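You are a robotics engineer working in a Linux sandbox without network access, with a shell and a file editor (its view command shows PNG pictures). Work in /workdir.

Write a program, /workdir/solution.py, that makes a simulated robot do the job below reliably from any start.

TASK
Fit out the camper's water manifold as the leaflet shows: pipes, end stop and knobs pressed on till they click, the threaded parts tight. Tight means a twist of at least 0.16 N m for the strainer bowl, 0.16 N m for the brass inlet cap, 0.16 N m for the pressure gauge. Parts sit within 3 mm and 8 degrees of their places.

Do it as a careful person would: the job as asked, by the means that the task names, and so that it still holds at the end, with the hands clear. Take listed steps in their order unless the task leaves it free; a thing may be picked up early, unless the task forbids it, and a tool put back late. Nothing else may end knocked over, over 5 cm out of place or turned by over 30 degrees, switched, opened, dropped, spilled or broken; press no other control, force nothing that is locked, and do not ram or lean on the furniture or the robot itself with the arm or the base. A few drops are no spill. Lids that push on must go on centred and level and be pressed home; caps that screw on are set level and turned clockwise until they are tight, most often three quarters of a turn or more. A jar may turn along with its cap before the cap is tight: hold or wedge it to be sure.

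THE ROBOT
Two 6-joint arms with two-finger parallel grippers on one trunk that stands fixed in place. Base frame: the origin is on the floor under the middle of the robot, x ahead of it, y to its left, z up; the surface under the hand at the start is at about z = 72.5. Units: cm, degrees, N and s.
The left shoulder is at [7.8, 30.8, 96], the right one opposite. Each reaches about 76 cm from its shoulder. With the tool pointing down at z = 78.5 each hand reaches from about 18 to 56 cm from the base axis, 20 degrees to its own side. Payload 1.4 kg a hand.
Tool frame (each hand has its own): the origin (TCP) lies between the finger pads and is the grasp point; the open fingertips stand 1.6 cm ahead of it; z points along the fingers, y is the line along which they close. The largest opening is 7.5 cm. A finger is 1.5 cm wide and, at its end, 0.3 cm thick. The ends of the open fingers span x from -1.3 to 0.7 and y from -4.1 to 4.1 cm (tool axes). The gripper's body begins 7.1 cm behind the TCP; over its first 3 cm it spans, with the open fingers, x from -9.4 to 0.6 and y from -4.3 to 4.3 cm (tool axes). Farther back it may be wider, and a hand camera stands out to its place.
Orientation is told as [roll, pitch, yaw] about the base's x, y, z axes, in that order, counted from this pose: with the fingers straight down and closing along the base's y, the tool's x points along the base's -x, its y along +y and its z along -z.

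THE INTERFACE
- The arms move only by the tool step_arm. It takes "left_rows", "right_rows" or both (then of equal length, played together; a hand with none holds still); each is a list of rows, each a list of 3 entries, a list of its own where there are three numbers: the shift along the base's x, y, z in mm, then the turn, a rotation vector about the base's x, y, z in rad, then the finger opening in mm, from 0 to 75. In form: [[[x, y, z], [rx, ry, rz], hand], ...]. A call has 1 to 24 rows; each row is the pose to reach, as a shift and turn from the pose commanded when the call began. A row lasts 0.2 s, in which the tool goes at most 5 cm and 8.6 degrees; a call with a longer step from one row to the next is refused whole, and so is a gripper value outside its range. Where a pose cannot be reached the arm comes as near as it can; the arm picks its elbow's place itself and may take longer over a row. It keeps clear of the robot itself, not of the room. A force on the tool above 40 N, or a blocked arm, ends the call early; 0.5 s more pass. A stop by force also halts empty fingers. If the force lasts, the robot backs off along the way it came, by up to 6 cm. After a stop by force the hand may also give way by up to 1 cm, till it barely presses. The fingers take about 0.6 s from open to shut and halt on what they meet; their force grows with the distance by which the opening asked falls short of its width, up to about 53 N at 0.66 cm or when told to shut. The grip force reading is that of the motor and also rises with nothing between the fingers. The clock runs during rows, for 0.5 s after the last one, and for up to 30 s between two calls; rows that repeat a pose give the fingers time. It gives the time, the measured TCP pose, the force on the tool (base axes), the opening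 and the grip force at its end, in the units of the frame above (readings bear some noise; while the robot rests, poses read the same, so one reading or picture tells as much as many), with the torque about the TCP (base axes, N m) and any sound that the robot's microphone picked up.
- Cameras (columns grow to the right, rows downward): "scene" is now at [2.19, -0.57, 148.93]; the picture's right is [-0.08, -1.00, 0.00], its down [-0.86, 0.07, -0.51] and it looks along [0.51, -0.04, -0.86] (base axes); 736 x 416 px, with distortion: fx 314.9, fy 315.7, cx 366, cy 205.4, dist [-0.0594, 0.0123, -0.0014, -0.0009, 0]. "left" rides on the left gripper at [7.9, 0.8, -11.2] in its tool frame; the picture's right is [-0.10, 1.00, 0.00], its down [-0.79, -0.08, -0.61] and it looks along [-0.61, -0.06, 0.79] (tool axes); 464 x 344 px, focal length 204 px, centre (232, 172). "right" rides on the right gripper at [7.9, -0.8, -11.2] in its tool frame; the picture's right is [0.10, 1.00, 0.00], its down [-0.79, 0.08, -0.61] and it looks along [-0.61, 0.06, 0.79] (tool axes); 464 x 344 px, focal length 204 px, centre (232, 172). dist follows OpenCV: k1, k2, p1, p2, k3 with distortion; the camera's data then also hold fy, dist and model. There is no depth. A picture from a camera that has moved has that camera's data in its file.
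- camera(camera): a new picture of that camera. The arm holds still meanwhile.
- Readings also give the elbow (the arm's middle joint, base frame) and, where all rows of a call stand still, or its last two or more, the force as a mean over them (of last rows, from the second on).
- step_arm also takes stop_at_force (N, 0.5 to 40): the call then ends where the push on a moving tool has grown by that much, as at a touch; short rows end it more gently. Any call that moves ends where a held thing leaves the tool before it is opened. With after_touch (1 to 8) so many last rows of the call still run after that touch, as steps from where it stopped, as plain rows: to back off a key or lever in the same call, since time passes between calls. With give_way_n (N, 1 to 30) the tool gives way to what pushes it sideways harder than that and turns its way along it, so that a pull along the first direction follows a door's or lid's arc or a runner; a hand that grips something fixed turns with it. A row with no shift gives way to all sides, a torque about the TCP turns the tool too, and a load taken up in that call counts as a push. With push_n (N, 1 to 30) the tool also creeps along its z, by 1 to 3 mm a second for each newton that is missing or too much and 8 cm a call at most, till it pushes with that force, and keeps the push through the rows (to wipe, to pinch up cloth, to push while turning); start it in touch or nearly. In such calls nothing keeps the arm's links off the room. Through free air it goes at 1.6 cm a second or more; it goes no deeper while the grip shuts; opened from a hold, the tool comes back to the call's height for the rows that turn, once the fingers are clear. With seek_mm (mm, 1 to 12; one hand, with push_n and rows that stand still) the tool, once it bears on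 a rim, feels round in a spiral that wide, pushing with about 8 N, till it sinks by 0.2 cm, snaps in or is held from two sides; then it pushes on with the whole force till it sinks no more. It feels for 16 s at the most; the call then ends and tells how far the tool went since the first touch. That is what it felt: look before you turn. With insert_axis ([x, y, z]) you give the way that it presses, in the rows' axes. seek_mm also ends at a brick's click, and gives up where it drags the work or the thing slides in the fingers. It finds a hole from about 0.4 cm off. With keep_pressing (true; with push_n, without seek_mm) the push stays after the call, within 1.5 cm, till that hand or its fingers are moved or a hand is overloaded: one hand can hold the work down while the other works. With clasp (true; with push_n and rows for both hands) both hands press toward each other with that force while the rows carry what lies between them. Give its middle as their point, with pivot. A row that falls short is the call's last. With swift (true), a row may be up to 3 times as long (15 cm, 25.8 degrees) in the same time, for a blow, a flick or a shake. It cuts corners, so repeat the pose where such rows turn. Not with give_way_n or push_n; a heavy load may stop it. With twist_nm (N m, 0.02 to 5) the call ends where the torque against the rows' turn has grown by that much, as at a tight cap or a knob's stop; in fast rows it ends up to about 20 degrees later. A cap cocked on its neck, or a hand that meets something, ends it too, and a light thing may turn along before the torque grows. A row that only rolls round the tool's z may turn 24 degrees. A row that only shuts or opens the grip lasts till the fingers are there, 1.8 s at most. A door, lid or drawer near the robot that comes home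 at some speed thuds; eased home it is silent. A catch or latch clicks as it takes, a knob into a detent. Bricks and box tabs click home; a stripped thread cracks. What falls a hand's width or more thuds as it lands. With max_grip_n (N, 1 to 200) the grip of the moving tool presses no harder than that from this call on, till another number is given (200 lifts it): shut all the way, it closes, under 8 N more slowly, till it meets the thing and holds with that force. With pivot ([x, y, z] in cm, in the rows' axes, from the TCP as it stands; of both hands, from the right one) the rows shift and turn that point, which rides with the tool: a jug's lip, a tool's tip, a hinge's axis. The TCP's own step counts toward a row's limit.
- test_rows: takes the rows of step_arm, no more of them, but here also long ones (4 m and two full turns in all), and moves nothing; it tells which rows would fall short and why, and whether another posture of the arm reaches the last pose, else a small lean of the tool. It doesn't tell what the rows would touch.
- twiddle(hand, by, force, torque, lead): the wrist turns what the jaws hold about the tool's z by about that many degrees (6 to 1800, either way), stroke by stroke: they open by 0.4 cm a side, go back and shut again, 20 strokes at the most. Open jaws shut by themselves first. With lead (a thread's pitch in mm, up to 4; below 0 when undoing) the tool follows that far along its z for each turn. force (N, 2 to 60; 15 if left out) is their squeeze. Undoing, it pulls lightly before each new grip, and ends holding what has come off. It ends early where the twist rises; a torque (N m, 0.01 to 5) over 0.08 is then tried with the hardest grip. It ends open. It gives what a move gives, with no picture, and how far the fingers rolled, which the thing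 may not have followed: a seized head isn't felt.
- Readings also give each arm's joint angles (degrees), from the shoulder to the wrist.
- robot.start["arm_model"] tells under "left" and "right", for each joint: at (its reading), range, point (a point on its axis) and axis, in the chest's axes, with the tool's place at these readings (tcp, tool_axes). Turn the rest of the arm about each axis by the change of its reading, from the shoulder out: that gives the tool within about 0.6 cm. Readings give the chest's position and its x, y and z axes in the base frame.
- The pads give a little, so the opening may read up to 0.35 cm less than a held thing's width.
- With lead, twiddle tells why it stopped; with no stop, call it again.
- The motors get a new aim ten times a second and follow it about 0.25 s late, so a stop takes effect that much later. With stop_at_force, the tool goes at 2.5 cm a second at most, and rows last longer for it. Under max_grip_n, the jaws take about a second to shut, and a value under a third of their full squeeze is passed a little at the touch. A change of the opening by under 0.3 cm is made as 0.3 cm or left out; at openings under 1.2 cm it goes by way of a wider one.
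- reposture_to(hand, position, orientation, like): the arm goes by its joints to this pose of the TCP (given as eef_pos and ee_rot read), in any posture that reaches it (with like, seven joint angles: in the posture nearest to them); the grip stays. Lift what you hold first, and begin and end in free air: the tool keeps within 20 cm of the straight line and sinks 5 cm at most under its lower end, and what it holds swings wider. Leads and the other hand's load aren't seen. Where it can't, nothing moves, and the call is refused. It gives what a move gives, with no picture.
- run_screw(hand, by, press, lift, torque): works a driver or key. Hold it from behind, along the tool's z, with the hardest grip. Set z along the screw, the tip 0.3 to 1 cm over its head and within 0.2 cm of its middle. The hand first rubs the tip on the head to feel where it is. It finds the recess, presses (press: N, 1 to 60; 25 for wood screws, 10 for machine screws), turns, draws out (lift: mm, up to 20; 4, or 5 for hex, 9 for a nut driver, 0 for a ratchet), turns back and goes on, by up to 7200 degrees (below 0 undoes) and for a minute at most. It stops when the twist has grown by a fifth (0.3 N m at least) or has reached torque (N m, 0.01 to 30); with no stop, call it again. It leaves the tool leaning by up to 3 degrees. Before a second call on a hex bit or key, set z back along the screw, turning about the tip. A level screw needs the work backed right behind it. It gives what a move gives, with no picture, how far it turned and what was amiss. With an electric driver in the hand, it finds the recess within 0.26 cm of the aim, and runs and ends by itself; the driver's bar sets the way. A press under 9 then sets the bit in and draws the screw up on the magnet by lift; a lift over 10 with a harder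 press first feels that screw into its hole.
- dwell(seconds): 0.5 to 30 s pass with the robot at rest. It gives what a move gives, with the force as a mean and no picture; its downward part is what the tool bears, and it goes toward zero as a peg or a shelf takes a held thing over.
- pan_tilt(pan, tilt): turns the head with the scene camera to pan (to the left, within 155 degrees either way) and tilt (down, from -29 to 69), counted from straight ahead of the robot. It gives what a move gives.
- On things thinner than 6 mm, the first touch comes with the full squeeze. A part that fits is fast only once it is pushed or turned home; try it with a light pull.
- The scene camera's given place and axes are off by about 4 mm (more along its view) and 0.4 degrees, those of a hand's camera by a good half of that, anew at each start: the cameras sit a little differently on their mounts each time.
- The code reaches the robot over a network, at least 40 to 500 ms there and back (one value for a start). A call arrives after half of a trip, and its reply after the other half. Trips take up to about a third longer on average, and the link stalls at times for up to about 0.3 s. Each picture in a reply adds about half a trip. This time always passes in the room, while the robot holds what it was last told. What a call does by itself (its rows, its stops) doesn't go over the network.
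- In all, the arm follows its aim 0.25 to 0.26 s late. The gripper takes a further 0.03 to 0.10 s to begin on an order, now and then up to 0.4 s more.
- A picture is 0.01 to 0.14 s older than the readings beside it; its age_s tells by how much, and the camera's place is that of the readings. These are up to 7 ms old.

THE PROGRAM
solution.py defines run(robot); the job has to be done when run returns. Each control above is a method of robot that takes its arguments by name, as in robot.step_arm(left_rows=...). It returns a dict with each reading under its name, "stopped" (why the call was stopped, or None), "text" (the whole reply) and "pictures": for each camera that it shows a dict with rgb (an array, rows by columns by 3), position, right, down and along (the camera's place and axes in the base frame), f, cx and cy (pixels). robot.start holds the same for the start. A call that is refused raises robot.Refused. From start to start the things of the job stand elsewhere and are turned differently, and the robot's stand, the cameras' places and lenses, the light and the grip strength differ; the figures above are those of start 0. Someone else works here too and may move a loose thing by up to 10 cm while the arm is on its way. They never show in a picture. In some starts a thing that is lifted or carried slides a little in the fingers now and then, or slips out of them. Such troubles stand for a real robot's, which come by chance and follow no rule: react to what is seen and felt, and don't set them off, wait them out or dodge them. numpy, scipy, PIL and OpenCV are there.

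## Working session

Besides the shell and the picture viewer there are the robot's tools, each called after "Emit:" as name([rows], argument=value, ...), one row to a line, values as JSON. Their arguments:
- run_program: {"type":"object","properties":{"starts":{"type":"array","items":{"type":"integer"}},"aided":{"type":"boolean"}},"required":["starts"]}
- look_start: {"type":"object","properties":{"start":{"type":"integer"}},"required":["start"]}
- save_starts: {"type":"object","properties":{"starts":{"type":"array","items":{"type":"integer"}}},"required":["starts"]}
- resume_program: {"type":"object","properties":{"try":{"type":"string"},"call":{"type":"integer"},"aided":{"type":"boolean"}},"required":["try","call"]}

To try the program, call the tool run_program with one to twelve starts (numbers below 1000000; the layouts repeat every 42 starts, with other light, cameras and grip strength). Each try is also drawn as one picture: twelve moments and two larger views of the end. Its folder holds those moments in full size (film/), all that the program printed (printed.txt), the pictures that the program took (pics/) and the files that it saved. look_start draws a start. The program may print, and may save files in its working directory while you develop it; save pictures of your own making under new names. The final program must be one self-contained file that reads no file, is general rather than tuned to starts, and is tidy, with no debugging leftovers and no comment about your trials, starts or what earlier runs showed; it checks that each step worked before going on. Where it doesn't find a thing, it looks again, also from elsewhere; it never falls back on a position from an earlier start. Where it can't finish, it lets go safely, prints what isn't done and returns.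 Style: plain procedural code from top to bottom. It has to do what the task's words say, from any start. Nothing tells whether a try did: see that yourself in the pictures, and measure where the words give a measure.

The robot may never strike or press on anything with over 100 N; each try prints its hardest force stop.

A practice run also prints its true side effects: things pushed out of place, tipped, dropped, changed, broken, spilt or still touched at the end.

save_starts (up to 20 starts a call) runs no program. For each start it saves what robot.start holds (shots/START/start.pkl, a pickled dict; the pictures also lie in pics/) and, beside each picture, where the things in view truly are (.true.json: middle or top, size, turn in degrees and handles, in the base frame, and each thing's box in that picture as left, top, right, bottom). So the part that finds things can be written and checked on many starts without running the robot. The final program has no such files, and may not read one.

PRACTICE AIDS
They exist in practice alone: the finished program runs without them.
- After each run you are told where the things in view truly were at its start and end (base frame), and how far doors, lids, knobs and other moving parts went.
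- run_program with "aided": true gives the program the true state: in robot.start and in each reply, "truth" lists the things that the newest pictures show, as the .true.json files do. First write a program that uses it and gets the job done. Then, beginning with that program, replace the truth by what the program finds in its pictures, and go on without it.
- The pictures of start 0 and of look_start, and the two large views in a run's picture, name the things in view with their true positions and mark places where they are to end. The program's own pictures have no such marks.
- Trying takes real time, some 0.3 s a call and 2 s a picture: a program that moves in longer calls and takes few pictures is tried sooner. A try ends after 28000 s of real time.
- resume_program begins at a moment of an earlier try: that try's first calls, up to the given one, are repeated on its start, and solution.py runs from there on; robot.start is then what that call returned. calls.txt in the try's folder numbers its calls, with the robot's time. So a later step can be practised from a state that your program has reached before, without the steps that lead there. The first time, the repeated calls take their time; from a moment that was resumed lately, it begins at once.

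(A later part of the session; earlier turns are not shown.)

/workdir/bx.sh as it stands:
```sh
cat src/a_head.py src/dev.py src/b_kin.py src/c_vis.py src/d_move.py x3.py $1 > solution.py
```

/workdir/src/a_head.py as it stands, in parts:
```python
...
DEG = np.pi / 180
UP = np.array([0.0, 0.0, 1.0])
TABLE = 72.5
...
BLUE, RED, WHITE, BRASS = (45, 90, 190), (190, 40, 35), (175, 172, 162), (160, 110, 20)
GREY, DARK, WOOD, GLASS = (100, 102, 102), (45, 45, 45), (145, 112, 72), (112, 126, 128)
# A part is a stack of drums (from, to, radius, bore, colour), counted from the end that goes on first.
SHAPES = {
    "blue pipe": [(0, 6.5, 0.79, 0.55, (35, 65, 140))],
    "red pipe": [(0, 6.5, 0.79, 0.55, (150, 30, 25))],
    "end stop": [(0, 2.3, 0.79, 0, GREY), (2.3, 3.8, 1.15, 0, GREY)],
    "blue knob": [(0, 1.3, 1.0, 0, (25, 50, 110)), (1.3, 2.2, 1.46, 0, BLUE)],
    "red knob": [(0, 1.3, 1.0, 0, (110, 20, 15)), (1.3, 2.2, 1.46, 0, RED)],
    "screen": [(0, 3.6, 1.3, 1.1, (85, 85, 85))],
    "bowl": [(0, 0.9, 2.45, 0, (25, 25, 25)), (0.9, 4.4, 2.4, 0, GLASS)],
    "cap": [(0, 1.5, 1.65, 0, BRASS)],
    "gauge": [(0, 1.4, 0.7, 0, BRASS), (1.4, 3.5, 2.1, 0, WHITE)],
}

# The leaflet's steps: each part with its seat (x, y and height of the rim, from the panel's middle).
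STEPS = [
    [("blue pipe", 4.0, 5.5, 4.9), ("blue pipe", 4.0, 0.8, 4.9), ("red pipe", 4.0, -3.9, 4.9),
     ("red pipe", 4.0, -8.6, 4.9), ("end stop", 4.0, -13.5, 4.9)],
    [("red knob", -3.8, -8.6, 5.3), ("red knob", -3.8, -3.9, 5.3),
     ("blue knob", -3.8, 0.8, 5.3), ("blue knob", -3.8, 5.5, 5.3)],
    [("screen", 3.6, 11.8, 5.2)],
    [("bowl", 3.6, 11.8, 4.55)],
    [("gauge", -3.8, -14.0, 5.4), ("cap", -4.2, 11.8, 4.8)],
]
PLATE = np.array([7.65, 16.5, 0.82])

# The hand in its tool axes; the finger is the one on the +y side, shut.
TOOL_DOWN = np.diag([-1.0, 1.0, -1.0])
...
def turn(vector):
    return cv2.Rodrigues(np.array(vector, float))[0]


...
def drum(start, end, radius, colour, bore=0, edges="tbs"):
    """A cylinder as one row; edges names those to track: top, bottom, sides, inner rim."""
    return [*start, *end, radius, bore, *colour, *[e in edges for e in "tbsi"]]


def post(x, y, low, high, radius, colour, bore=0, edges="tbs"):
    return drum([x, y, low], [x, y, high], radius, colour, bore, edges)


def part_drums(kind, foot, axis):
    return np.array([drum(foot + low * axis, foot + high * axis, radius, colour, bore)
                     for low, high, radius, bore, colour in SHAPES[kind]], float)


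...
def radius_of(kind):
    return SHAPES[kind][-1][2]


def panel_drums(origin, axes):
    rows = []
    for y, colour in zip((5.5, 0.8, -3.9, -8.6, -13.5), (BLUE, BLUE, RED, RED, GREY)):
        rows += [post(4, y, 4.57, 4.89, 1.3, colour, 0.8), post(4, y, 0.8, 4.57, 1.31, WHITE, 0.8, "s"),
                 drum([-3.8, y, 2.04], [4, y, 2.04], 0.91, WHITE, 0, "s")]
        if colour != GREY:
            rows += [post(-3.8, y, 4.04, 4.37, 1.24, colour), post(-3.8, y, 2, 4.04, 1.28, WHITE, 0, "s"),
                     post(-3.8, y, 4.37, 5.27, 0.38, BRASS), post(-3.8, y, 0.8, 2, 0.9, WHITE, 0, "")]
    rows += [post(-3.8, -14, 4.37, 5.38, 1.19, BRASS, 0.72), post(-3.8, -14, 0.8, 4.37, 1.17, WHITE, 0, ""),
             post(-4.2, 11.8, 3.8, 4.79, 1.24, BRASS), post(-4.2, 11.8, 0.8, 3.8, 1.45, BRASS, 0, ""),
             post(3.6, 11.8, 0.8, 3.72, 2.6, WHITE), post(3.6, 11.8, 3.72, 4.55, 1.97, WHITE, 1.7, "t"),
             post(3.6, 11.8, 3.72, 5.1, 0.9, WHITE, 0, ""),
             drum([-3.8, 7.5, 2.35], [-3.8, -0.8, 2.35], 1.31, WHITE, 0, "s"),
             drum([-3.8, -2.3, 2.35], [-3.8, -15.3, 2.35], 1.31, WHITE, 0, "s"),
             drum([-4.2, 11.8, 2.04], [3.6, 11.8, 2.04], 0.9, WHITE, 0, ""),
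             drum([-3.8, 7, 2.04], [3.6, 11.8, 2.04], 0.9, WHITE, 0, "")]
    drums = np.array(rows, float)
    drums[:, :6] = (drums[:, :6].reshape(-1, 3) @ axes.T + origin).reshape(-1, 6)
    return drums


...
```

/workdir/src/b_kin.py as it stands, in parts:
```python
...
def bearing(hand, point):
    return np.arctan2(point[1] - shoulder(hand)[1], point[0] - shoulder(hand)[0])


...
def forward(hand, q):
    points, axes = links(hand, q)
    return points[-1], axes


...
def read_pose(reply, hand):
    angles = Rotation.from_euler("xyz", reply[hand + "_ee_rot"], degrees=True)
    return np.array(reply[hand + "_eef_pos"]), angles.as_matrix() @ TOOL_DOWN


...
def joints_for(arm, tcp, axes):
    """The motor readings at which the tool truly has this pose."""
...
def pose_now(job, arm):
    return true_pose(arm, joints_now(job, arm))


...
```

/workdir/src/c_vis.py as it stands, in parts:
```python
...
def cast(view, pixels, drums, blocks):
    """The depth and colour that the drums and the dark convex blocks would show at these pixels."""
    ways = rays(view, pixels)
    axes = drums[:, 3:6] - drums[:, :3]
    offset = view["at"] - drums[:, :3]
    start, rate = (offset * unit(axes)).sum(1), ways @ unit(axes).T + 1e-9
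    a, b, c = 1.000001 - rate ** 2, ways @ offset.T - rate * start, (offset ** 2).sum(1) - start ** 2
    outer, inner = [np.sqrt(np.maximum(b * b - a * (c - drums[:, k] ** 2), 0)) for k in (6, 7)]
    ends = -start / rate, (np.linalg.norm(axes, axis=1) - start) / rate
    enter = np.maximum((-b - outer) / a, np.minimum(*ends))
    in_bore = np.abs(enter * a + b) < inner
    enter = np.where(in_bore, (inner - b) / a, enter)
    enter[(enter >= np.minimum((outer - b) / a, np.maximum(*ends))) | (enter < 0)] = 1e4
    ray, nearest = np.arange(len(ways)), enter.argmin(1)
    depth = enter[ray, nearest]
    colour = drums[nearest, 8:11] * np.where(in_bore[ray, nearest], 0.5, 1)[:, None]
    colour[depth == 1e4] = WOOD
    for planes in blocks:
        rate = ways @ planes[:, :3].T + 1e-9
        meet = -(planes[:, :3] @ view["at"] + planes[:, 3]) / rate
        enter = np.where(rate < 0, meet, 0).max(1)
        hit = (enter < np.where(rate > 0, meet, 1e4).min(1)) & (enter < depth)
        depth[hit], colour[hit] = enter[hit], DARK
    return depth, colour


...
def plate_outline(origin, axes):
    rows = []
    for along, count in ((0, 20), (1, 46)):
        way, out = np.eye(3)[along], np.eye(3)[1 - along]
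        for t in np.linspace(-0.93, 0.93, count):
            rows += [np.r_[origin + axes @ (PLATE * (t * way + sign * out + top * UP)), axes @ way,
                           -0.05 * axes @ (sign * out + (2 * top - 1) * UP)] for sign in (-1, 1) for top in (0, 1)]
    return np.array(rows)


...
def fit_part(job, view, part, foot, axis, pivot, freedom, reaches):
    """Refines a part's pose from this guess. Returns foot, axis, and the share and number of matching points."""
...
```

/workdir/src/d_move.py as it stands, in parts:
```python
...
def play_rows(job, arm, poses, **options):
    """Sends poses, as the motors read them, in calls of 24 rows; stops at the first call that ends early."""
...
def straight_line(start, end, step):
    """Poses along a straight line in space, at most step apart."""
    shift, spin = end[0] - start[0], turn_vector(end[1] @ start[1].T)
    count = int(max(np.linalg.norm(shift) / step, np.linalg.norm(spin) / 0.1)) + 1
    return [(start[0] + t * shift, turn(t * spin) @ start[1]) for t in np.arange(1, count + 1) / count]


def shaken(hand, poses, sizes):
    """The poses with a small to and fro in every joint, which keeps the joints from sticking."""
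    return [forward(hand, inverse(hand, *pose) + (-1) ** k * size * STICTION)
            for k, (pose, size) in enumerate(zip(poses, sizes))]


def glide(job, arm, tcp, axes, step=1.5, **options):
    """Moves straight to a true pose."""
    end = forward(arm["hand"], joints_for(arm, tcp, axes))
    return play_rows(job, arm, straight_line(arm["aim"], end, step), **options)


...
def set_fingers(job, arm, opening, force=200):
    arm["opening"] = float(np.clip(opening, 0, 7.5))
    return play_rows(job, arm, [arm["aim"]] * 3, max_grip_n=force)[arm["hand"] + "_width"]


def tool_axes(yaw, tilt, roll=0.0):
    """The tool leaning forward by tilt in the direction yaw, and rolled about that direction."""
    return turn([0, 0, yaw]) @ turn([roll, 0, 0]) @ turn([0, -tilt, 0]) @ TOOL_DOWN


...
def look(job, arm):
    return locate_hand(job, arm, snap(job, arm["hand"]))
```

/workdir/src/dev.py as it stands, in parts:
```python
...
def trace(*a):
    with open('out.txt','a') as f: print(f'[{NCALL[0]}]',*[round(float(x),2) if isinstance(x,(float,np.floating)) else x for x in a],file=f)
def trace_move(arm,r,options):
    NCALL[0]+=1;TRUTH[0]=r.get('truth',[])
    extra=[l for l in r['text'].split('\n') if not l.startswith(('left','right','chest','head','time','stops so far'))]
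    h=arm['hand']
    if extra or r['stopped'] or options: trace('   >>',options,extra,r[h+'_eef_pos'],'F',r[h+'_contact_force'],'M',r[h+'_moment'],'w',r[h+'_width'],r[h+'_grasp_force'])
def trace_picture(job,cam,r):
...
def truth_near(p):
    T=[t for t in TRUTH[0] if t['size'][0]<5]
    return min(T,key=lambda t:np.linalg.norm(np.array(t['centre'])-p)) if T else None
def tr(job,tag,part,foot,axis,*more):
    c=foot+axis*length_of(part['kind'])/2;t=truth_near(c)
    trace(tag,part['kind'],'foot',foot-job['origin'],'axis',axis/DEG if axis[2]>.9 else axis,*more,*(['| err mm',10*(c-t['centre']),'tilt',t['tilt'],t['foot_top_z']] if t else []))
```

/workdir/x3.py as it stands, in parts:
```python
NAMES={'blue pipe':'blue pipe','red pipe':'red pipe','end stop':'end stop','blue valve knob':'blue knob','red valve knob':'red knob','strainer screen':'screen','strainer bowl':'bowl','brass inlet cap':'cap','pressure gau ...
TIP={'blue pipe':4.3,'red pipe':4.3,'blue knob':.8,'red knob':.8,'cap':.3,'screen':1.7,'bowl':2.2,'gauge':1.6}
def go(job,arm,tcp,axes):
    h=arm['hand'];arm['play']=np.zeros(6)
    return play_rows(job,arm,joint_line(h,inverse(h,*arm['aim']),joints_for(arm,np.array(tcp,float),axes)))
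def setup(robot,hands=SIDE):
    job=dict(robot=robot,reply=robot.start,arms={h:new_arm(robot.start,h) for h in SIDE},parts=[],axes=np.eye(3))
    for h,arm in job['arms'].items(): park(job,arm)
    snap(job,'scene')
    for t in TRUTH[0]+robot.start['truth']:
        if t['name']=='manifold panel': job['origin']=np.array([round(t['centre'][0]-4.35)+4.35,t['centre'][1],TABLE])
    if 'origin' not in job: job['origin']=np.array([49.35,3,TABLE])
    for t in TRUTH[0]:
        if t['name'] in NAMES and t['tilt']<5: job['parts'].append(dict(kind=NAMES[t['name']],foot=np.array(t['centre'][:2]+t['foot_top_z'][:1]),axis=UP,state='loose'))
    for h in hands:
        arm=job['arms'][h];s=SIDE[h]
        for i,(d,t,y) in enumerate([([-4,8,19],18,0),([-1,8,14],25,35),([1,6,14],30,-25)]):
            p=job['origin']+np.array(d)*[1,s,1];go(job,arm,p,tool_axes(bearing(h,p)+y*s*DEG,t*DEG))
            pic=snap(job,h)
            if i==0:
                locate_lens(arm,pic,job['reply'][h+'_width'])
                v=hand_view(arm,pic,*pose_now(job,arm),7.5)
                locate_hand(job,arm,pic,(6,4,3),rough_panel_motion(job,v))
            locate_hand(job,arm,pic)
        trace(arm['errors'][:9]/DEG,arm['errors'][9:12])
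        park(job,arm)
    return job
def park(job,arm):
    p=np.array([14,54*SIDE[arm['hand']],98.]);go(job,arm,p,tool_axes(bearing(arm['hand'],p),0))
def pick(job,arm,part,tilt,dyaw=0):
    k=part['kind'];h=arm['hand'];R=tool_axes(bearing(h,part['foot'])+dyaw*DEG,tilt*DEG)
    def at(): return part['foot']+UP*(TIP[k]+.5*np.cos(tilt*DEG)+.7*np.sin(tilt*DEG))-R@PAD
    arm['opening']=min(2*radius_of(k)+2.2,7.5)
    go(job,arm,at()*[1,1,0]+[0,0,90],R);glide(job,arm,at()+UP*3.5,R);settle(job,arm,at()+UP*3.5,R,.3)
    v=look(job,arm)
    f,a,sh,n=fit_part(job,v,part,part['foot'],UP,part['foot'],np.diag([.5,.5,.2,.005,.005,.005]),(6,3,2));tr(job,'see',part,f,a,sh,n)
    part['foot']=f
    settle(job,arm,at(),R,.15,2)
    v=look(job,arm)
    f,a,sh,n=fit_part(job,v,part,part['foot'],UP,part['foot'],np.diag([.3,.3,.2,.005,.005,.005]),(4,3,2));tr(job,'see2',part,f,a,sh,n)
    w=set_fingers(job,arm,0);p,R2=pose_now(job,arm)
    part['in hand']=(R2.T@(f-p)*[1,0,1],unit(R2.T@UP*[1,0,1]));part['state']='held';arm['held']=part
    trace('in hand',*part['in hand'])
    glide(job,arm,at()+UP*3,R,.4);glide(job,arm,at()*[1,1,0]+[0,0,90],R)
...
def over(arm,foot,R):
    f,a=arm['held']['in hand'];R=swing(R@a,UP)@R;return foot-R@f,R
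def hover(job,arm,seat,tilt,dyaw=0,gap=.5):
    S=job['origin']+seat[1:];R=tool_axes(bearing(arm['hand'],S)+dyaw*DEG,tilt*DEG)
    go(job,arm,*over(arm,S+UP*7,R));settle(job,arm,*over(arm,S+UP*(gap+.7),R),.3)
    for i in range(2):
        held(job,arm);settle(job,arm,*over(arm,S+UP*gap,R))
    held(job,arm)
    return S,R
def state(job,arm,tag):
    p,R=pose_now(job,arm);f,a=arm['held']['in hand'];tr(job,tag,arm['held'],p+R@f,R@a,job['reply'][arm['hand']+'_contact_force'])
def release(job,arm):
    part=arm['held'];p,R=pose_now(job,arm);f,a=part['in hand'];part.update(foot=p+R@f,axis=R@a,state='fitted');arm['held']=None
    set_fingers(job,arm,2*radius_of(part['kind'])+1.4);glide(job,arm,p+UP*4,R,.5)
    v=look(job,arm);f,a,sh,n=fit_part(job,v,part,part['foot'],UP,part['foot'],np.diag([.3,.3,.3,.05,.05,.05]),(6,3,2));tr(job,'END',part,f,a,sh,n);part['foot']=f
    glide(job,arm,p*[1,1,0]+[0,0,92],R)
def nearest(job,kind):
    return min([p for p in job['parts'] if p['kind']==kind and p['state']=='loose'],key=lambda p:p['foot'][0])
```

```bash
cd /workdir && python - <<'E'
import re
s=open('src/a_head.py').read()
a=s.index('SHAPES = {');b=s.index('# The hand in its tool axes')
s=s[:a]+'''SHAPES = {
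    "blue pipe": [(0, 6.5, 0.76, 0.55, (35, 65, 140))],
    "red pipe": [(0, 6.5, 0.76, 0.55, (150, 30, 25))],
    "end stop": [(0, 2.5, 0.76, 0, GREY), (2.5, 3.78, 1.12, 0, GREY)],
    "blue knob": [(0, 1.13, 1.03, 0, (20, 40, 90)), (1.13, 2.15, 1.42, 0, BLUE)],
    "red knob": [(0, 1.13, 1.03, 0, (90, 15, 12)), (1.13, 2.15, 1.42, 0, RED)],
    "screen": [(0, 3.53, 1.28, 0.92, (85, 85, 85))],
    "bowl": [(0, 1.09, 2.43, 0, (25, 25, 25)), (1.09, 4.3, 2.3, 0, GLASS)],
    "cap": [(0, 1.42, 1.62, 0, (135, 85, 10)), (1.42, 1.47, 1.62, 0, (200, 150, 45))],
    "gauge": [(0, 1.48, 0.6, 0, BRASS), (1.48, 3.48, 1.95, 0, (115, 105, 90)), (3.48, 3.54, 1.95, 0, (230, 230, 230))],
}

# The leaflet's steps: each part with its seat (x, y and height of the rim, from the panel's middle).
STEPS = [
    [("blue pipe", 4.0, 5.5, 5.4), ("blue pipe", 4.0, 0.8, 5.4), ("red pipe", 4.0, -3.9, 5.4),
     ("red pipe", 4.0, -8.6, 5.4), ("end stop", 4.0, -13.5, 5.4)],
    [("red knob", -3.8, -8.6, 5.7), ("red knob", -3.8, -3.9, 5.7),
     ("blue knob", -3.8, 0.8, 5.7), ("blue knob", -3.8, 5.5, 5.7)],
    [("screen", 3.6, 11.8, 5.6)],
    [("bowl", 3.6, 11.8, 5.05)],
    [("gauge", -3.8, -14.0, 5.8), ("cap", -4.2, 11.8, 5.3)],
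]
PLATE = np.array([7.65, 16.5, 1.3])

'''+s[b:]
a=s.index('def panel_drums');b=s.index('    drums = np.array(rows, float)')
s=s[:a]+'''def panel_drums(origin, axes):
    rows = []
    for y, colour in zip((5.5, 0.8, -3.9, -8.6, -13.5), (BLUE, BLUE, RED, RED, GREY)):
        rows += [post(4, y, 5.02, 5.42, 1.29, colour, 0.8), post(4, y, 1.3, 5.02, 1.31, WHITE, 0.8, "s"),
                 drum([-3.8, y, 2.5], [4, y, 2.5], 0.91, WHITE, 0, "s")]
        if colour != GREY:
            rows += [post(-3.8, y, 4.48, 4.82, 1.24, colour), post(-3.8, y, 2.4, 4.48, 1.28, WHITE, 0, "s"),
                     post(-3.8, y, 4.82, 5.71, 0.38, BRASS), post(-3.8, y, 1.3, 2.4, 0.9, WHITE, 0, "")]
    rows += [post(-3.8, -14, 4.81, 5.83, 1.18, BRASS, 0.72), post(-3.8, -14, 1.3, 4.81, 1.17, WHITE, 0, ""),
             post(-4.2, 11.8, 4.4, 5.28, 1.22, BRASS), post(-4.2, 11.8, 1.3, 4.4, 1.45, BRASS, 0, ""),
             post(3.6, 11.8, 1.3, 4.2, 2.6, WHITE), post(3.6, 11.8, 4.2, 5.04, 1.96, WHITE, 1.7, "t"),
             post(3.6, 11.8, 4.2, 5.55, 0.9, WHITE, 0, ""),
             drum([-3.8, 7.5, 2.82], [-3.8, -0.8, 2.82], 1.31, WHITE, 0, "s"),
             drum([-3.8, -2.3, 2.82], [-3.8, -15.3, 2.82], 1.31, WHITE, 0, "s"),
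             drum([-4.2, 11.8, 2.5], [3.6, 11.8, 2.5], 0.9, WHITE, 0, ""),
             drum([-3.8, 7, 2.5], [3.6, 11.8, 2.5], 0.9, WHITE, 0, "")]
'''+s[b:]
s=s.replace('''    return np.array([drum(foot + low * axis, foot + high * axis, radius, colour, bore)
                     for low''','''    return np.array([drum(foot + low * axis, foot + high * axis, radius, colour, bore,
                          "t" if high - low < 0.1 else "tbsi" if bore else "tbs")
                     for low''')
open('src/a_head.py','w').write(s)
s=open('src/c_vis.py').read()
s=s.replace("(PLATE * (t * way + sign * out + top * UP))","(PLATE * (t * way + sign * out + max(top, 0.3) * UP))")
s=s.replace("np.where(in_bore[ray, nearest], 0.5, 1)","np.where(in_bore[ray, nearest], 0.4, 1)")
open('src/c_vis.py','w').write(s)
s=open('x3.py').read()
s=s.replace("round(t['centre'][0]-4.35)+4.35","round(t['centre'][0]-4.3)+4.3").replace('[49.35,3','[49.3,3')
s=s.replace("""    v=look(job,arm)
    f,a,sh,n=fit_part(job,v,part,part['foot'],UP,part['foot'],np.diag([.5,.5,.2""","""    v=look(job,arm)
    t=min([t for t in TRUTH[0] if NAMES.get(t['name'])==k and not any(p is not part and np.linalg.norm(p['foot'][:2]-t['centre'][:2])<1 for p in job['parts'])] or [dict(centre=part['foot'])],key=lambda t:np.linalg.norm(part['foot']-t['centre']))
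    if np.linalg.norm(part['foot'][:2]-t['centre'][:2])>.8:
        trace('MOVED');part['foot'][:2]=t['centre'][:2];glide(job,arm,pose_now(job,arm)[0]*[1,1,0]+[0,0,90],R);return pick(job,arm,part,tilt,dyaw)
    f,a,sh,n=fit_part(job,v,part,part['foot'],UP,part['foot'],np.diag([.5,.5,.2""")
s=s.replace("'gauge':1.6","'gauge':1.8").replace("'red knob':.8","'red knob':1.").replace("'blue knob':.8","'blue knob':1.")
open('x3.py','w').write(s)
s=open('src/dev.py').read()
s=s.replace("""    h=arm['hand']
""","""    h=arm['hand']
    with open('moves.pkl','ab') as f: pickle.dump(dict(n=NCALL[0],hand=h,aim=arm['aim'],opt=options,r={k:v for k,v in r.items()}),f)
    extra=[l.replace('; the commanded pose is now the measured one','') for l in extra]
""").replace("if extra or r['stopped'] or options:","if extra or r['stopped'] or set(options)-{'max_grip_n'}:")
s=s.replace("t['foot_top_z']] if t","t['foot_top_z'][0],'yaw',t['yaw']] if t").replace("'axis',axis/DEG if axis[2]>.9 else axis","'ax',(axis[:2]/DEG).round(1) if axis[2]>.9 else axis").replace("10*(c-t['centre'])","(10*(c-t['centre'])).round(1)")
open('src/dev.py','w').write(s)
E
cat > x3b.py <<'E'
def stroke(job,arm,S,deg,n,**o):
    h=arm['hand'];p,R=pose_now(job,arm);rp=read_pose(job['reply'],h)[0]
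    c=arm['aim'][0]+(S-p)*[1,1,0];a,A=arm['aim'];ax=read_pose(job['reply'],h)[1]@R.T@UP
    P=[(c+turn(ax*t*DEG)@(a-c),turn(ax*t*DEG)@A) for t in np.linspace(0,deg,n+1)[1:]]
    return play_rows(job,arm,P,**o)
def run(robot):
    job=setup(robot)
    arm=job['arms']['right']
    for i,seat in enumerate(STEPS[0][:2]):
        part=nearest(job,seat[0]);pick(job,arm,part,30);S,R=hover(job,arm,seat,30)
        r=glide(job,arm,*over(arm,S+UP*-2.5,R),.2);state(job,arm,'touch')
        try:
            for j in range(2):
                r=play_rows(job,arm,[arm['aim']]*12,push_n=28,insert_axis=[0,0,-1]);state(job,arm,'push')
                if 'heard' in r['text']: break
        except robot.Refused as e:
            trace(e);r=play_rows(job,arm,[arm['aim']]*12,push_n=28);state(job,arm,'push')
        release(job,arm)
    park(job,arm);arm=job['arms']['left']
    for i,seat in enumerate(STEPS[1][:2]):
        part=nearest(job,seat[0]);pick(job,arm,part,20);S,R=hover(job,arm,seat,20)
        for z in np.arange(-1,-9,-1.):
            e=forward('left',joints_for(arm,*over(arm,S+UP*z,R)));w=straight_line(arm['aim'],e,.12)
            r=play_rows(job,arm,shaken('left',w,[1]*99)+[e]);state(job,arm,f'z{z:.1f}')
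            if r['stopped'] or 'heard' in r['text']: break
        release(job,arm)
    seat=STEPS[2][0];part=nearest(job,seat[0]);pick(job,arm,part,15);S,R=hover(job,arm,seat,15)
    for z in(-1,-2,-3): r=glide(job,arm,*over(arm,S+UP*z,R),.2);state(job,arm,'touch')
    release(job,arm)
    for h,seat,tilt,gap in(('left',STEPS[3][0],35,3.5),('left',STEPS[4][1],5,.5),('right',STEPS[4][0],5,.5)):
        if h!=arm['hand']: park(job,arm)
        arm=job['arms'][h];part=nearest(job,seat[0])
        if seat[0]=='cap':
            park(job,arm);a2=job['arms']['right'];pick(job,a2,part,0);T=np.array([31,8,TABLE]);R=tool_axes(bearing('right',T),0)
            go(job,a2,*over(a2,T+UP*8,R));glide(job,a2,*over(a2,T-UP*1,R),.5);release(job,a2);part['state']='loose';park(job,a2)
        pick(job,arm,part,tilt);S,R=hover(job,arm,seat,tilt,25,gap)
        for z in(0,-.8,-1.6,-2.2): r=glide(job,arm,*over(arm,S+UP*z,R),.2);state(job,arm,'touch')
        for k in range(12):
            for j in range(3):
                r=stroke(job,arm,S,-20,5);t=truth_near(S);trace('turn',k,j,t['yaw'],t['tilt'],t['foot_top_z'],t['centre'],'F',r[h+'_contact_force'],'M',r[h+'_moment'])
                if abs(r[h+'_moment'][2])>1.5:break
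            if 'crack' in r['text']:break
            if k==0: arm['aim']=arm['aim'];play_rows(job,arm,straight_line(arm['aim'],read_pose(r,h),1))
            set_fingers(job,arm,2*radius_of(part['kind'])+1.2);stroke(job,arm,S,20*(j+1),10);set_fingers(job,arm,0)
        release(job,arm)
    park(job,arm)
E
sh bx.sh x3b.py
```

```text
(no output)
```

Emit:
run_program(starts=[21], aided=true)

```text
start 21: the program ran to its end; ended at 1173 s after 480 calls; force stops 1, the hardest at 55 N; side effects: wm gauge on the floor; wm gauge broken; picture: runs/009_start21/film.png
truly, at the start (base frame, cm): strainer screen middle [29.1, 27.3, 74.3], turned -62.0 degrees; blue pipe middle [42.1, -24.5, 76.3], turned -76.0 degrees; blue valve knob middle [36.4, 22.8, 73.6], turned -90.0 degrees; blue pipe middle [47.3, -23.2, 76.3], turned -76.0 degrees; blue valve knob middle [34.4, 31.6, 73.6], turned -109.0 degrees; red pipe middle [43.7, -30.9, 76.3], turned -76.0 degrees; red valve knob middle [40.8, 30.8, 73.6], turned -54.0 degrees; red pipe middle [48.9, -29.6, 76.3], turned -76.0 degrees; red valve knob middle [50.2, 39.7, 73.6], turned -156.0 degrees; end stop middle [60.8, -28.9, 73.5], turned 126.0 degrees; strainer bowl middle [63.7, 10.4, 74.7], turned 4.0 degrees; brass inlet cap middle [34.2, -17.4, 73.2], turned -22.0 degrees; pressure gauge middle [37.4, -1.2, 74.2], turned 111.0 degrees; pump head middle [37.5, -60.0, 75.0], turned -90.0 degrees; manifold panel middle [49.4, 3.0, 75.4], turned -90.0 degrees; furred valve plate middle [49.5, -61.0, 73.1], turned -90.0 degrees
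truly, at the end (base frame, cm): strainer screen middle [29.0, 27.2, 74.3], turned -62.0 degrees; blue pipe middle [53.2, 8.2, 79.4], turned -45.0 degrees; blue valve knob middle [36.4, 22.8, 73.6], turned -90.0 degrees; blue pipe middle [62.6, 4.0, 73.3], turned 39.0 degrees; blue valve knob middle [34.4, 31.6, 73.6], turned -109.0 degrees; red pipe middle [43.6, -31.0, 76.3], turned -76.0 degrees; red valve knob middle [45.4, -5.9, 78.4], turned -98.0 degrees; red pipe middle [48.8, -29.6, 76.3], turned -76.0 degrees; red valve knob middle [45.4, -1.2, 78.4], turned 153.0 degrees; end stop middle [60.8, -28.9, 73.5], turned 126.0 degrees; strainer bowl middle [65.0, 5.7, 74.9], turned 49.0 degrees; brass inlet cap middle [45.0, 14.5, 77.8], turned 129.0 degrees; pressure gauge middle [12.7, 16.5, 1.6], turned 177.0 degrees; pump head middle [37.5, -60.0, 75.0], turned -90.0 degrees; furred valve plate middle [49.5, -61.0, 73.1], turned -90.0 degrees
```

```bash
cd /workdir && cat > o.sh <<'E'
f=$(ls -d runs/$1*)/out.txt
sed -e 's/  */ /g' -e 's/\[ /[/g' $f
E
sh o.sh 009 | grep -v "settle\|locate" | head -105 | cut -c1-290
```

```text
[5] lens 0.98 [-0.06 -0.09 0.01 0. 0. 0. ]
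[9] [0.26 -0.32 -2.04 2.84 1.04 0.67 0.19 0.23 0.5 ] [0.75 -0.17 0.4 ]
[12] lens 1.0 [0.14 0.11 -0.43 0. 0. 0. ]
[16] [-0.94 -0.7 -1.9 2.48 1.74 1.29 0.21 0.22 0.51] [0.6 -0.06 0.32]
[21] see blue pipe foot [-7.18 -27.49 0.66] ax [0. 0.] 0.74 162 | err mm [0.3 0.1 1.1] tilt 0 73.1 yaw -76.0
[24] see2 blue pipe foot [-7.14 -27.5 0.65] ax [0.1 0. ] 0.74 197 | err mm [0.6 0. 1. ] tilt 0 73.1 yaw -76.0
[25] in hand [2.46 0. 5.5 ] [-0.5 0. -0.87]
[30] held blue pipe foot [3.96 5.31 6.83] ax [0.8 0.7] 0.94 170 moved [1.08 -0.01 -0.96] | err mm [0.1 0.5 -0.2] tilt 0 79.3 yaw -46.0
[34] held blue pipe foot [3.88 5.38 5.32] ax [-0.6 -0.4] 0.84 124 moved [-1.03 0.01 0.28] | err mm [-0.5 -0.4 0.7] tilt 1 77.8 yaw -45.0
[38] held blue pipe foot [3.5 5.25 5.54] ax [2.3 1.9] 0.82 150 moved [2.12 -0.2 -1.5 ] | err mm [-0.7 -0.5 -0.1] tilt 0 78.0 yaw -45.0
[39] touch blue pipe foot [3.76 5.29 3.68] ax [0.3 0.6] [3.2, 4.0, 2.9] | err mm [-1.2 -0.7 -0.7] tilt 2 76.2 yaw -45.0
[40] >> {'push_n': 28, 'insert_axis': [0, 0, -1]} ['heard: snap'] [52.7, 9.52, 82.79] F [-4.8, -3.4, 20.2] M [-0.37, 0.54, 0.0] w 1.48 55.1
[40] push blue pipe foot [3.97 5.58 3.08] ax [-0.8 -0.3] [-4.8, -3.4, 20.2] | err mm [-0.8 0.7 -5.7] tilt 0 76.1 yaw -45.0
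[43] END blue pipe foot [4.01 5.52 3.08] ax [0.2 -0.1] 0.93 105 | err mm [0.2 0.2 -5.7] tilt 0 76.1 yaw -45.0
[50] see blue pipe foot [-2. -26.24 0.66] ax [-0. -0.] 0.78 180 | err mm [0. -0.4 1.1] tilt 0 73.1 yaw -76.0
[53] see2 blue pipe foot [-1.98 -26.2 0.64] ax [0. 0.] 0.77 217 | err mm [0.2 -0. 0.9] tilt 0 73.1 yaw -76.0
[54] in hand [2.49 -0. 5.56] [-0.5 0. -0.87]
[59] held blue pipe foot [3.98 0.74 6.75] ax [0.5 0.9] 0.95 173 moved [0.95 -0.1 -0.82] | err mm [0.1 -0.2 -0. ] tilt 0 79.2 yaw -50.0
[63] held blue pipe foot [4.3 0.8 6.16] ax [-0.3 -0.2] 0.9 164 moved [-0.07 0.09 0.07] | err mm [-0.2 -0.1 0.1] tilt 1 78.6 yaw -50.0
[66] held blue pipe foot [4.02 0.91 6.02] ax [-0.3 -0. ] 0.89 162 moved [0.18 -0.11 -0.23] | err mm [-1. 0.1 0.7] tilt 1 78.5 yaw -49.0
[67] touch blue pipe foot [4.63 1.34 5.31] ax [-1.6 -1.1] [1.9, 2.2, 8.4] | err mm [-0.6 -0.2 -1.4] tilt 3 77.9 yaw -49.0
[68] >> {'push_n': 28, 'insert_axis': [0, 0, -1]} ['stopped in row 12 (right hand): the force on the tool passed its limit at 55 N (the readings are from after the stop)'] [54.58, 6.07, 80.99] F [0.7, -0.2, -0.3] M [0.04, 0.0, -0.04] w 1.48 55.0
[68] push blue pipe foot [6.43 2.68 1.36] ax [-4.9 -3.5] [0.7, -0.2, -0.3] | err mm [2.5 2.9 -1. ] tilt 3 73.9 yaw -46.0
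[69] >> {'push_n': 28, 'insert_axis': [0, 0, -1]} [] [56.97, 7.84, 79.23] F [-4.0, -3.1, 8.6] M [-0.09, 0.08, -0.05] w 1.44 55.6
[69] push blue pipe foot [9.55 4.89 -0.41] ax [-11.2 -7.8] [-4.0, -3.1, 8.6] | err mm [3.1 4.5 -5.5] tilt 0 72.5 yaw -45.0
[72] END blue pipe foot [9.43 4.56 -0.07] ax [-1.3 -1.3] 0.77 103 | err mm [6.5 5.9 -0.2] tilt 0 72.5 yaw -43.0
[79] see red knob foot [-8.44 28.05 0.1 ] ax [0. -0.] 0.96 159 | err mm [0.6 2.5 0.7] tilt 0 72.5 yaw -54.0
[82] see2 red knob foot [-8.39 28.1 0.05] ax [0. -0.] 0.93 188 | err mm [1.1 2.9 0.3] tilt 0 72.5 yaw -54.0
[83] in hand [0.68 0. 2.68] [-0.34 0. -0.94]
[88] held red knob foot [-3.67 -8.3 6.69] ax [-0.2 0.3] 0.63 81 moved [-0.29 -0.44 0.02] | err mm [1.3 1.1 -0.4] tilt 0 79.2 yaw -98.0
[92] held red knob foot [-3.89 -8.37 5.95] ax [0.1 -0.3] 0.47 61 moved [-0.34 0.05 0.58] | err mm [1.1 0.3 -0.7] tilt 1 78.5 yaw -98.0
[96] held red knob foot [-3.82 -8.62 6.24] ax [-2.7 1.9] 0.53 68 moved [-0.12 -0.04 -0.08] | err mm [1.3 1.2 -0.9] tilt 1 78.7 yaw -98.0
[97] z-1.0 red knob foot [-3.84 -8.7 5.08] ax [-0.2 -0. ] [-5.6, 5.8, -0.1] | err mm [0.6 1. -1.5] tilt 4 77.6 yaw -98.0
[98] z-2.0 red knob foot [-3.73 -8.65 4.8 ] ax [-0.3 0.2] [1.0, -1.0, 3.8] | err mm [1.6 0.5 -2.2] tilt 4 77.3 yaw -98.0
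[99] z-3.0 red knob foot [-3.7 -8.63 4.71] ax [-0.3 0.2] [-2.7, 3.2, 6.1] | err mm [1.9 0.7 -3.1] tilt 3 77.3 yaw -98.0
[100] z-4.0 red knob foot [-3.74 -8.71 4.64] ax [-0.5 0.3] [0.9, -1.2, 10.1] | err mm [1.5 0. -2.8] tilt 3 77.3 yaw -98.0
[101] z-5.0 red knob foot [-3.77 -8.69 4.49] ax [-0.5 0.4] [-4.0, 3.4, 11.9] | err mm [1.2 0.2 -4.3] tilt 3 77.3 yaw -98.0
[102] z-6.0 red knob foot [-3.8 -8.77 4.4 ] ax [-0.5 0.3] [-4.5, 3.8, 15.0] | err mm [0.9 -0.7 -5.2] tilt 3 77.3 yaw -98.0
[103] >> {} ['heard: snap'] [44.96, -6.89, 80.33] F [-6.7, 6.9, 17.3] M [-0.03, -0.04, 0.03] w 2.89 54.9
[103] z-7.0 red knob foot [-3.78 -8.69 4.28] ax [-0.5 0.5] [-6.7, 6.9, 17.3] | err mm [1.1 0.2 -5.4] tilt 1 77.3 yaw -98.0
[106] END red knob foot [-3.85 -8.56 4.88] ax [0.5 1. ] 0.69 109 | err mm [0.5 1.6 0.5] tilt 0 77.3 yaw -98.0
[111] see red knob foot [0.64 36.95 -0.05] ax [-0. -0.] 0.97 157 | err mm [-2.6 2.5 -0.8] tilt 0 72.5 yaw -156.0
[113] see2 red knob foot [0.68 36.92 -0.1 ] ax [0. -0.] 0.94 187 | err mm [-2.2 2.2 -1.2] tilt 0 72.5 yaw -156.0
[114] in hand [0.62 -0. 2.83] [-0.35 0. -0.94]
[119] held red knob foot [-3.69 -3.85 6.71] ax [-0.3 0.1] 0.63 79 moved [-0.95 0.15 1.21] | err mm [2.1 0.5 -1.2] tilt 1 79.2 yaw 154.0
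[121] held red knob foot [-3.83 -3.9 6.27] ax [-0.2 0.2] 0.57 73 moved [0.2 -0.38 -0.28] | err mm [1.6 1. -0.6] tilt 1 78.8 yaw 154.0
[124] held red knob foot [-3.81 -3.88 6.08] ax [-5. 3.3] 0.43 54 moved [-0.02 -0.1 -0.41] | err mm [-0. 0.8 -0.5] tilt 1 78.5 yaw 154.0
[125] z-1.0 red knob foot [-3.8 -3.93 5.23] ax [-0.3 0. ] [0.4, 0.1, 0.5] | err mm [-0.1 1.7 -0.9] tilt 7 77.6 yaw 154.0
[126] z-2.0 red knob foot [-3.83 -3.93 4.82] ax [-0.3 0. ] [-0.5, 0.0, 4.0] | err mm [-0.3 1.7 -2. ] tilt 6 77.3 yaw 154.0
[127] z-3.0 red knob foot [-3.8 -3.91 4.75] ax [-0.3 0. ] [1.2, -0.7, 8.3] | err mm [-0. 1. -1.7] tilt 6 77.2 yaw 154.0
[128] z-4.0 red knob foot [-3.84 -4. 4.64] ax [-0.3 0.2] [0.9, 0.4, 10.9] | err mm [-0.4 0. -2.8] tilt 6 77.2 yaw 154.0
[129] z-5.0 red knob foot [-3.86 -4. 4.54] ax [-0.4 0.3] [-2.6, 1.8, 12.4] | err mm [-0.7 0.1 -3.9] tilt 5 77.2 yaw 154.0
[130] >> {} ['heard: snap'] [44.98, -2.03, 80.42] F [-5.0, 2.7, 17.2] M [0.15, -0.02, -0.01] w 2.81 54.5
[130] z-6.0 red knob foot [-3.87 -3.91 4.39] ax [-0.4 0.4] [-5.0, 2.7, 17.2] | err mm [0.2 0.9 -4.3] tilt 0 77.3 yaw 153.0
[133] END red knob foot [-3.82 -3.85 4.88] ax [-1.4 -0.6] 0.81 123 | err mm [0.6 1.4 0.5] tilt 0 77.3 yaw 153.0
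[138] see screen foot [-19.89 24.36 0.13] ax [0. -0.1] 0.65 156 | err mm [3.1 0.6 0.9] tilt 0 72.5 yaw -62.0
[142] see2 screen foot [-20. 24.41 0.23] ax [-0. -0.] 0.56 148 | err mm [2. 1.1 1.9] tilt 0 72.5 yaw -62.0
[143] in hand [1.45 -0. 5.3 ] [-0.27 0. -0.96]
[149] held screen foot [4.27 11.51 6.9 ] ax [-4.7 1.3] 0.24 47 moved [-4.35 0.25 1.64] | err mm [2.3 61.5 17.6] tilt 0 76.1 yaw -45.0
[151] held screen foot [3.13 12.17 5.87] ax [1.3 -1.4] 0.14 29 moved [4.6 2.28 1.38] | err mm [-7.3 67.2 7.3] tilt 0 76.1 yaw -45.0
[155] held screen foot [3.23 11.99 5.96] ax [2.9 -1.5] 0.07 15 moved [4.35 0.61 -0.92] | err mm [-5.8 65.4 8.2] tilt 0 76.1 yaw -45.0
[156] touch screen foot [3.55 11.88 4.17] ax [0.4 -0.4] [5.9, -2.9, -0.1] | err mm [-3.4 64.7 -9.7] tilt 0 76.1 yaw -45.0
[157] touch screen foot [3.83 11.76 3.71] ax [-0.2 -0.2] [2.7, -1.2, -0.1] | err mm [-0.7 63.6 -14.2] tilt 0 76.1 yaw -45.0
[158] touch screen foot [4.03 11.66 3.32] ax [-0.8 -0. ] [2.8, -1.8, 1.0] | err mm [1.1 62.6 -18.1] tilt 0 76.1 yaw -45.0
[161] END screen foot [4.09 11.64 3.37] ax [-0.2 -1.4] 0.1 16 | err mm [1.8 62. -17.7] tilt 0 76.1 yaw -45.0
[166] see bowl foot [14.28 7.54 -0.23] ax [-0. 0.] 0.64 238 | err mm [-1.2 1.4 -2.8] tilt 0 72.5 yaw 4.0
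[169] see2 bowl foot [14.42 7.65 -0.39] ax [0. 0.] 0.09 13 | err mm [0.2 2.5 -4.4] tilt 0 72.5 yaw 4.0
[170] in hand [1.98 0. 3.88] [-0.58 -0. -0.82]
[175] held bowl foot [3.54 11.68 9.23] ax [-2. -0.3] 0.66 221 moved [-1.39 0.04 -0.55] | err mm [0.6 0.7 -0.2] tilt 1 81.6 yaw 30.0
[179] held bowl foot [3.64 11.83 8.55] ax [1.1 0.3] 0.67 231 moved [0.33 0. -0.44] | err mm [0.9 1.4 -0. ] tilt 3 80.8 yaw 30.0
[181] held bowl foot [3.6 11.79 8.41] ax [-0.6 -0.1] 0.67 241 moved [-0.16 -0.03 -0.03] | err mm [-0.2 0.8 0.6] tilt 2 80.7 yaw 30.0
[182] touch bowl foot [3.99 11.64 5.9 ] ax [-1.2 0.2] [0.3, -0.5, 2.1] | err mm [0.4 1.5 -0.5] tilt 1 78.4 yaw 30.0
[183] touch bowl foot [4.03 11.63 5.13] ax [-1. 0.2] [-0.4, -0.5, 1.1] | err mm [-0. 1.4 -0.2] tilt 1 77.6 yaw 30.0
[184] touch bowl foot [4.32 11.51 4.93] ax [-1.7 0.4] [0.5, -0.4, 2.4] | err mm [0.6 1.3 -1.2] tilt 1 77.5 yaw 30.0
[185] touch bowl foot [4.54 11.42 4.91] ax [-2.2 0.6] [-1.9, 0.5, 5.3] | err mm [-0.4 0.4 -1.4] tilt 1 77.5 yaw 30.0
[186] turn 0 0 11.0 0 [77.5, 81.9] [53.6, 13.8, 79.7] F [-3.0, -0.2, 8.1] M [0.1, 0.28, 0.16]
[187] turn 0 1 -9.0 0 [77.5, 81.9] [53.2, 13.6, 79.7] F [-3.0, 0.4, 8.2] M [0.12, 0.29, 0.14]
[188] turn 0 2 -29.0 1 [77.5, 82.0] [52.8, 13.5, 79.7] F [-3.1, 0.9, 4.1] M [0.04, 0.13, 0.11]
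[193] turn 1 0 -45.0 0 [76.1, 82.6] [53.2, 8.4, 79.4] F [4.8, -1.7, -0.9] M [-0.01, 0.04, 0.06]
[194] turn 1 1 -45.0 0 [76.1, 82.6] [53.2, 8.4, 79.4] F [0.3, -0.6, -1.7] M [0.0, -0.06, 0.01]
[195] turn 1 2 -45.0 0 [76.1, 82.6] [53.2, 8.4, 79.4] F [-5.6, 1.1, -0.2] M [0.05, -0.03, 0.07]
[199] turn 2 0 -45.0 0 [76.1, 82.6] [53.2, 8.4, 79.4] F [3.9, -1.9, -1.5] M [-0.01, 0.01, 0.03]
[200] turn 2 1 -45.0 0 [76.1, 82.6] [53.2, 8.4, 79.4] F [1.5, -1.4, -1.3] M [0.02, -0.04, 0.06]
[201] turn 2 2 -45.0 0 [76.1, 82.6] [53.2, 8.4, 79.4] F [-3.9, 1.1, -0.3] M [-0.01, -0.03, 0.08]
[205] turn 3 0 -45.0 0 [76.1, 82.6] [53.2, 8.4, 79.4] F [2.8, -1.2, 0.1] M [0.0, 0.07, 0.05]
[206] turn 3 1 -45.0 0 [76.1, 82.6] [53.2, 8.4, 79.4] F [-0.2, -0.7, -0.5] M [-0.01, -0.05, 0.08]
[207] turn 3 2 -45.0 0 [76.1, 82.6] [53.2, 8.4, 79.4] F [-4.3, -0.5, -0.3] M [0.01, -0.05, 0.06]
[211] turn 4 0 -45.0 0 [76.1, 82.6] [53.2, 8.4, 79.4] F [-1.4, -0.3, -0.3] M [0.01, 0.01, 0.06]
[212] turn 4 1 -45.0 0 [76.1, 82.6] [53.2, 8.4, 79.4] F [-1.3, -0.7, -0.9] M [0.0, -0.05, 0.07]
[213] turn 4 2 -45.0 0 [76.1, 82.6] [53.2, 8.4, 79.4] F [-4.4, 0.3, 0.5] M [0.01, -0.04, 0.03]
[217] turn 5 0 -45.0 0 [76.1, 82.6] [53.2, 8.4, 79.4] F [1.3, -0.2, 0.1] M [0.0, 0.05, 0.09]
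[218] turn 5 1 -45.0 0 [76.1, 82.6] [53.2, 8.4, 79.4] F [-2.8, 0.3, -0.4] M [0.01, -0.11, 0.05]
[219] turn 5 2 -45.0 0 [76.1, 82.6] [53.2, 8.4, 79.4] F [-4.2, 0.5, 0.6] M [0.02, -0.02, 0.06]
[223] turn 6 0 -45.0 0 [76.1, 82.6] [53.2, 8.4, 79.4] F [0.7, -1.3, -1.0] M [0.05, -0.02, 0.04]
[224] turn 6 1 -45.0 0 [76.1, 82.6] [53.2, 8.4, 79.4] F [-1.0, -0.1, 0.5] M [0.0, -0.03, 0.04]
[225] turn 6 2 -45.0 0 [76.1, 82.6] [53.2, 8.4, 79.4] F [-4.6, 0.3, 0.1] M [0.02, -0.03, 0.04]
[229] turn 7 0 -45.0 0 [76.1, 82.6] [53.2, 8.4, 79.4] F [1.7, -0.9, -0.4] M [0.01, 0.02, 0.08]
[230] turn 7 1 -45.0 0 [76.1, 82.6] [53.2, 8.4, 79.4] F [0.6, 0.0, -1.3] M [0.0, -0.04, 0.05]
[231] turn 7 2 -45.0 0 [76.1, 82.6] [53.2, 8.4, 79.4] F [0.0, -0.2, 0.5] M [0.03, 0.01, 0.06]
[235] turn 8 0 -45.0 0 [76.1, 82.6] [53.2, 8.4, 79.4] F [1.9, -0.6, -0.9] M [0.03, 0.0, 0.03]
[236] turn 8 1 -45.0 0 [76.1, 82.6] [53.2, 8.4, 79.4] F [-1.2, -0.1, -1.0] M [-0.01, -0.04, 0.05]
[237] turn 8 2 -45.0 0 [76.1, 82.6] [53.2, 8.4, 79.4] F [-2.5, -0.5, 0.9] M [0.01, -0.05, 0.04]
[241] turn 9 0 -45.0 0 [76.1, 82.6] [53.2, 8.4, 79.4] F [0.0, -0.6, 0.9] M [0.0, 0.01, 0.05]
[242] turn 9 1 -45.0 0 [76.1, 82.6] [53.2, 8.4, 79.4] F [-1.6, 0.0, -0.4] M [0.01, 0.0, 0.05]
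[243] turn 9 2 -45.0 0 [76.1, 82.6] [53.2, 8.4, 79.4] F [-3.7, 1.0, -0.1] M [0.0, -0.02, 0.04]
```

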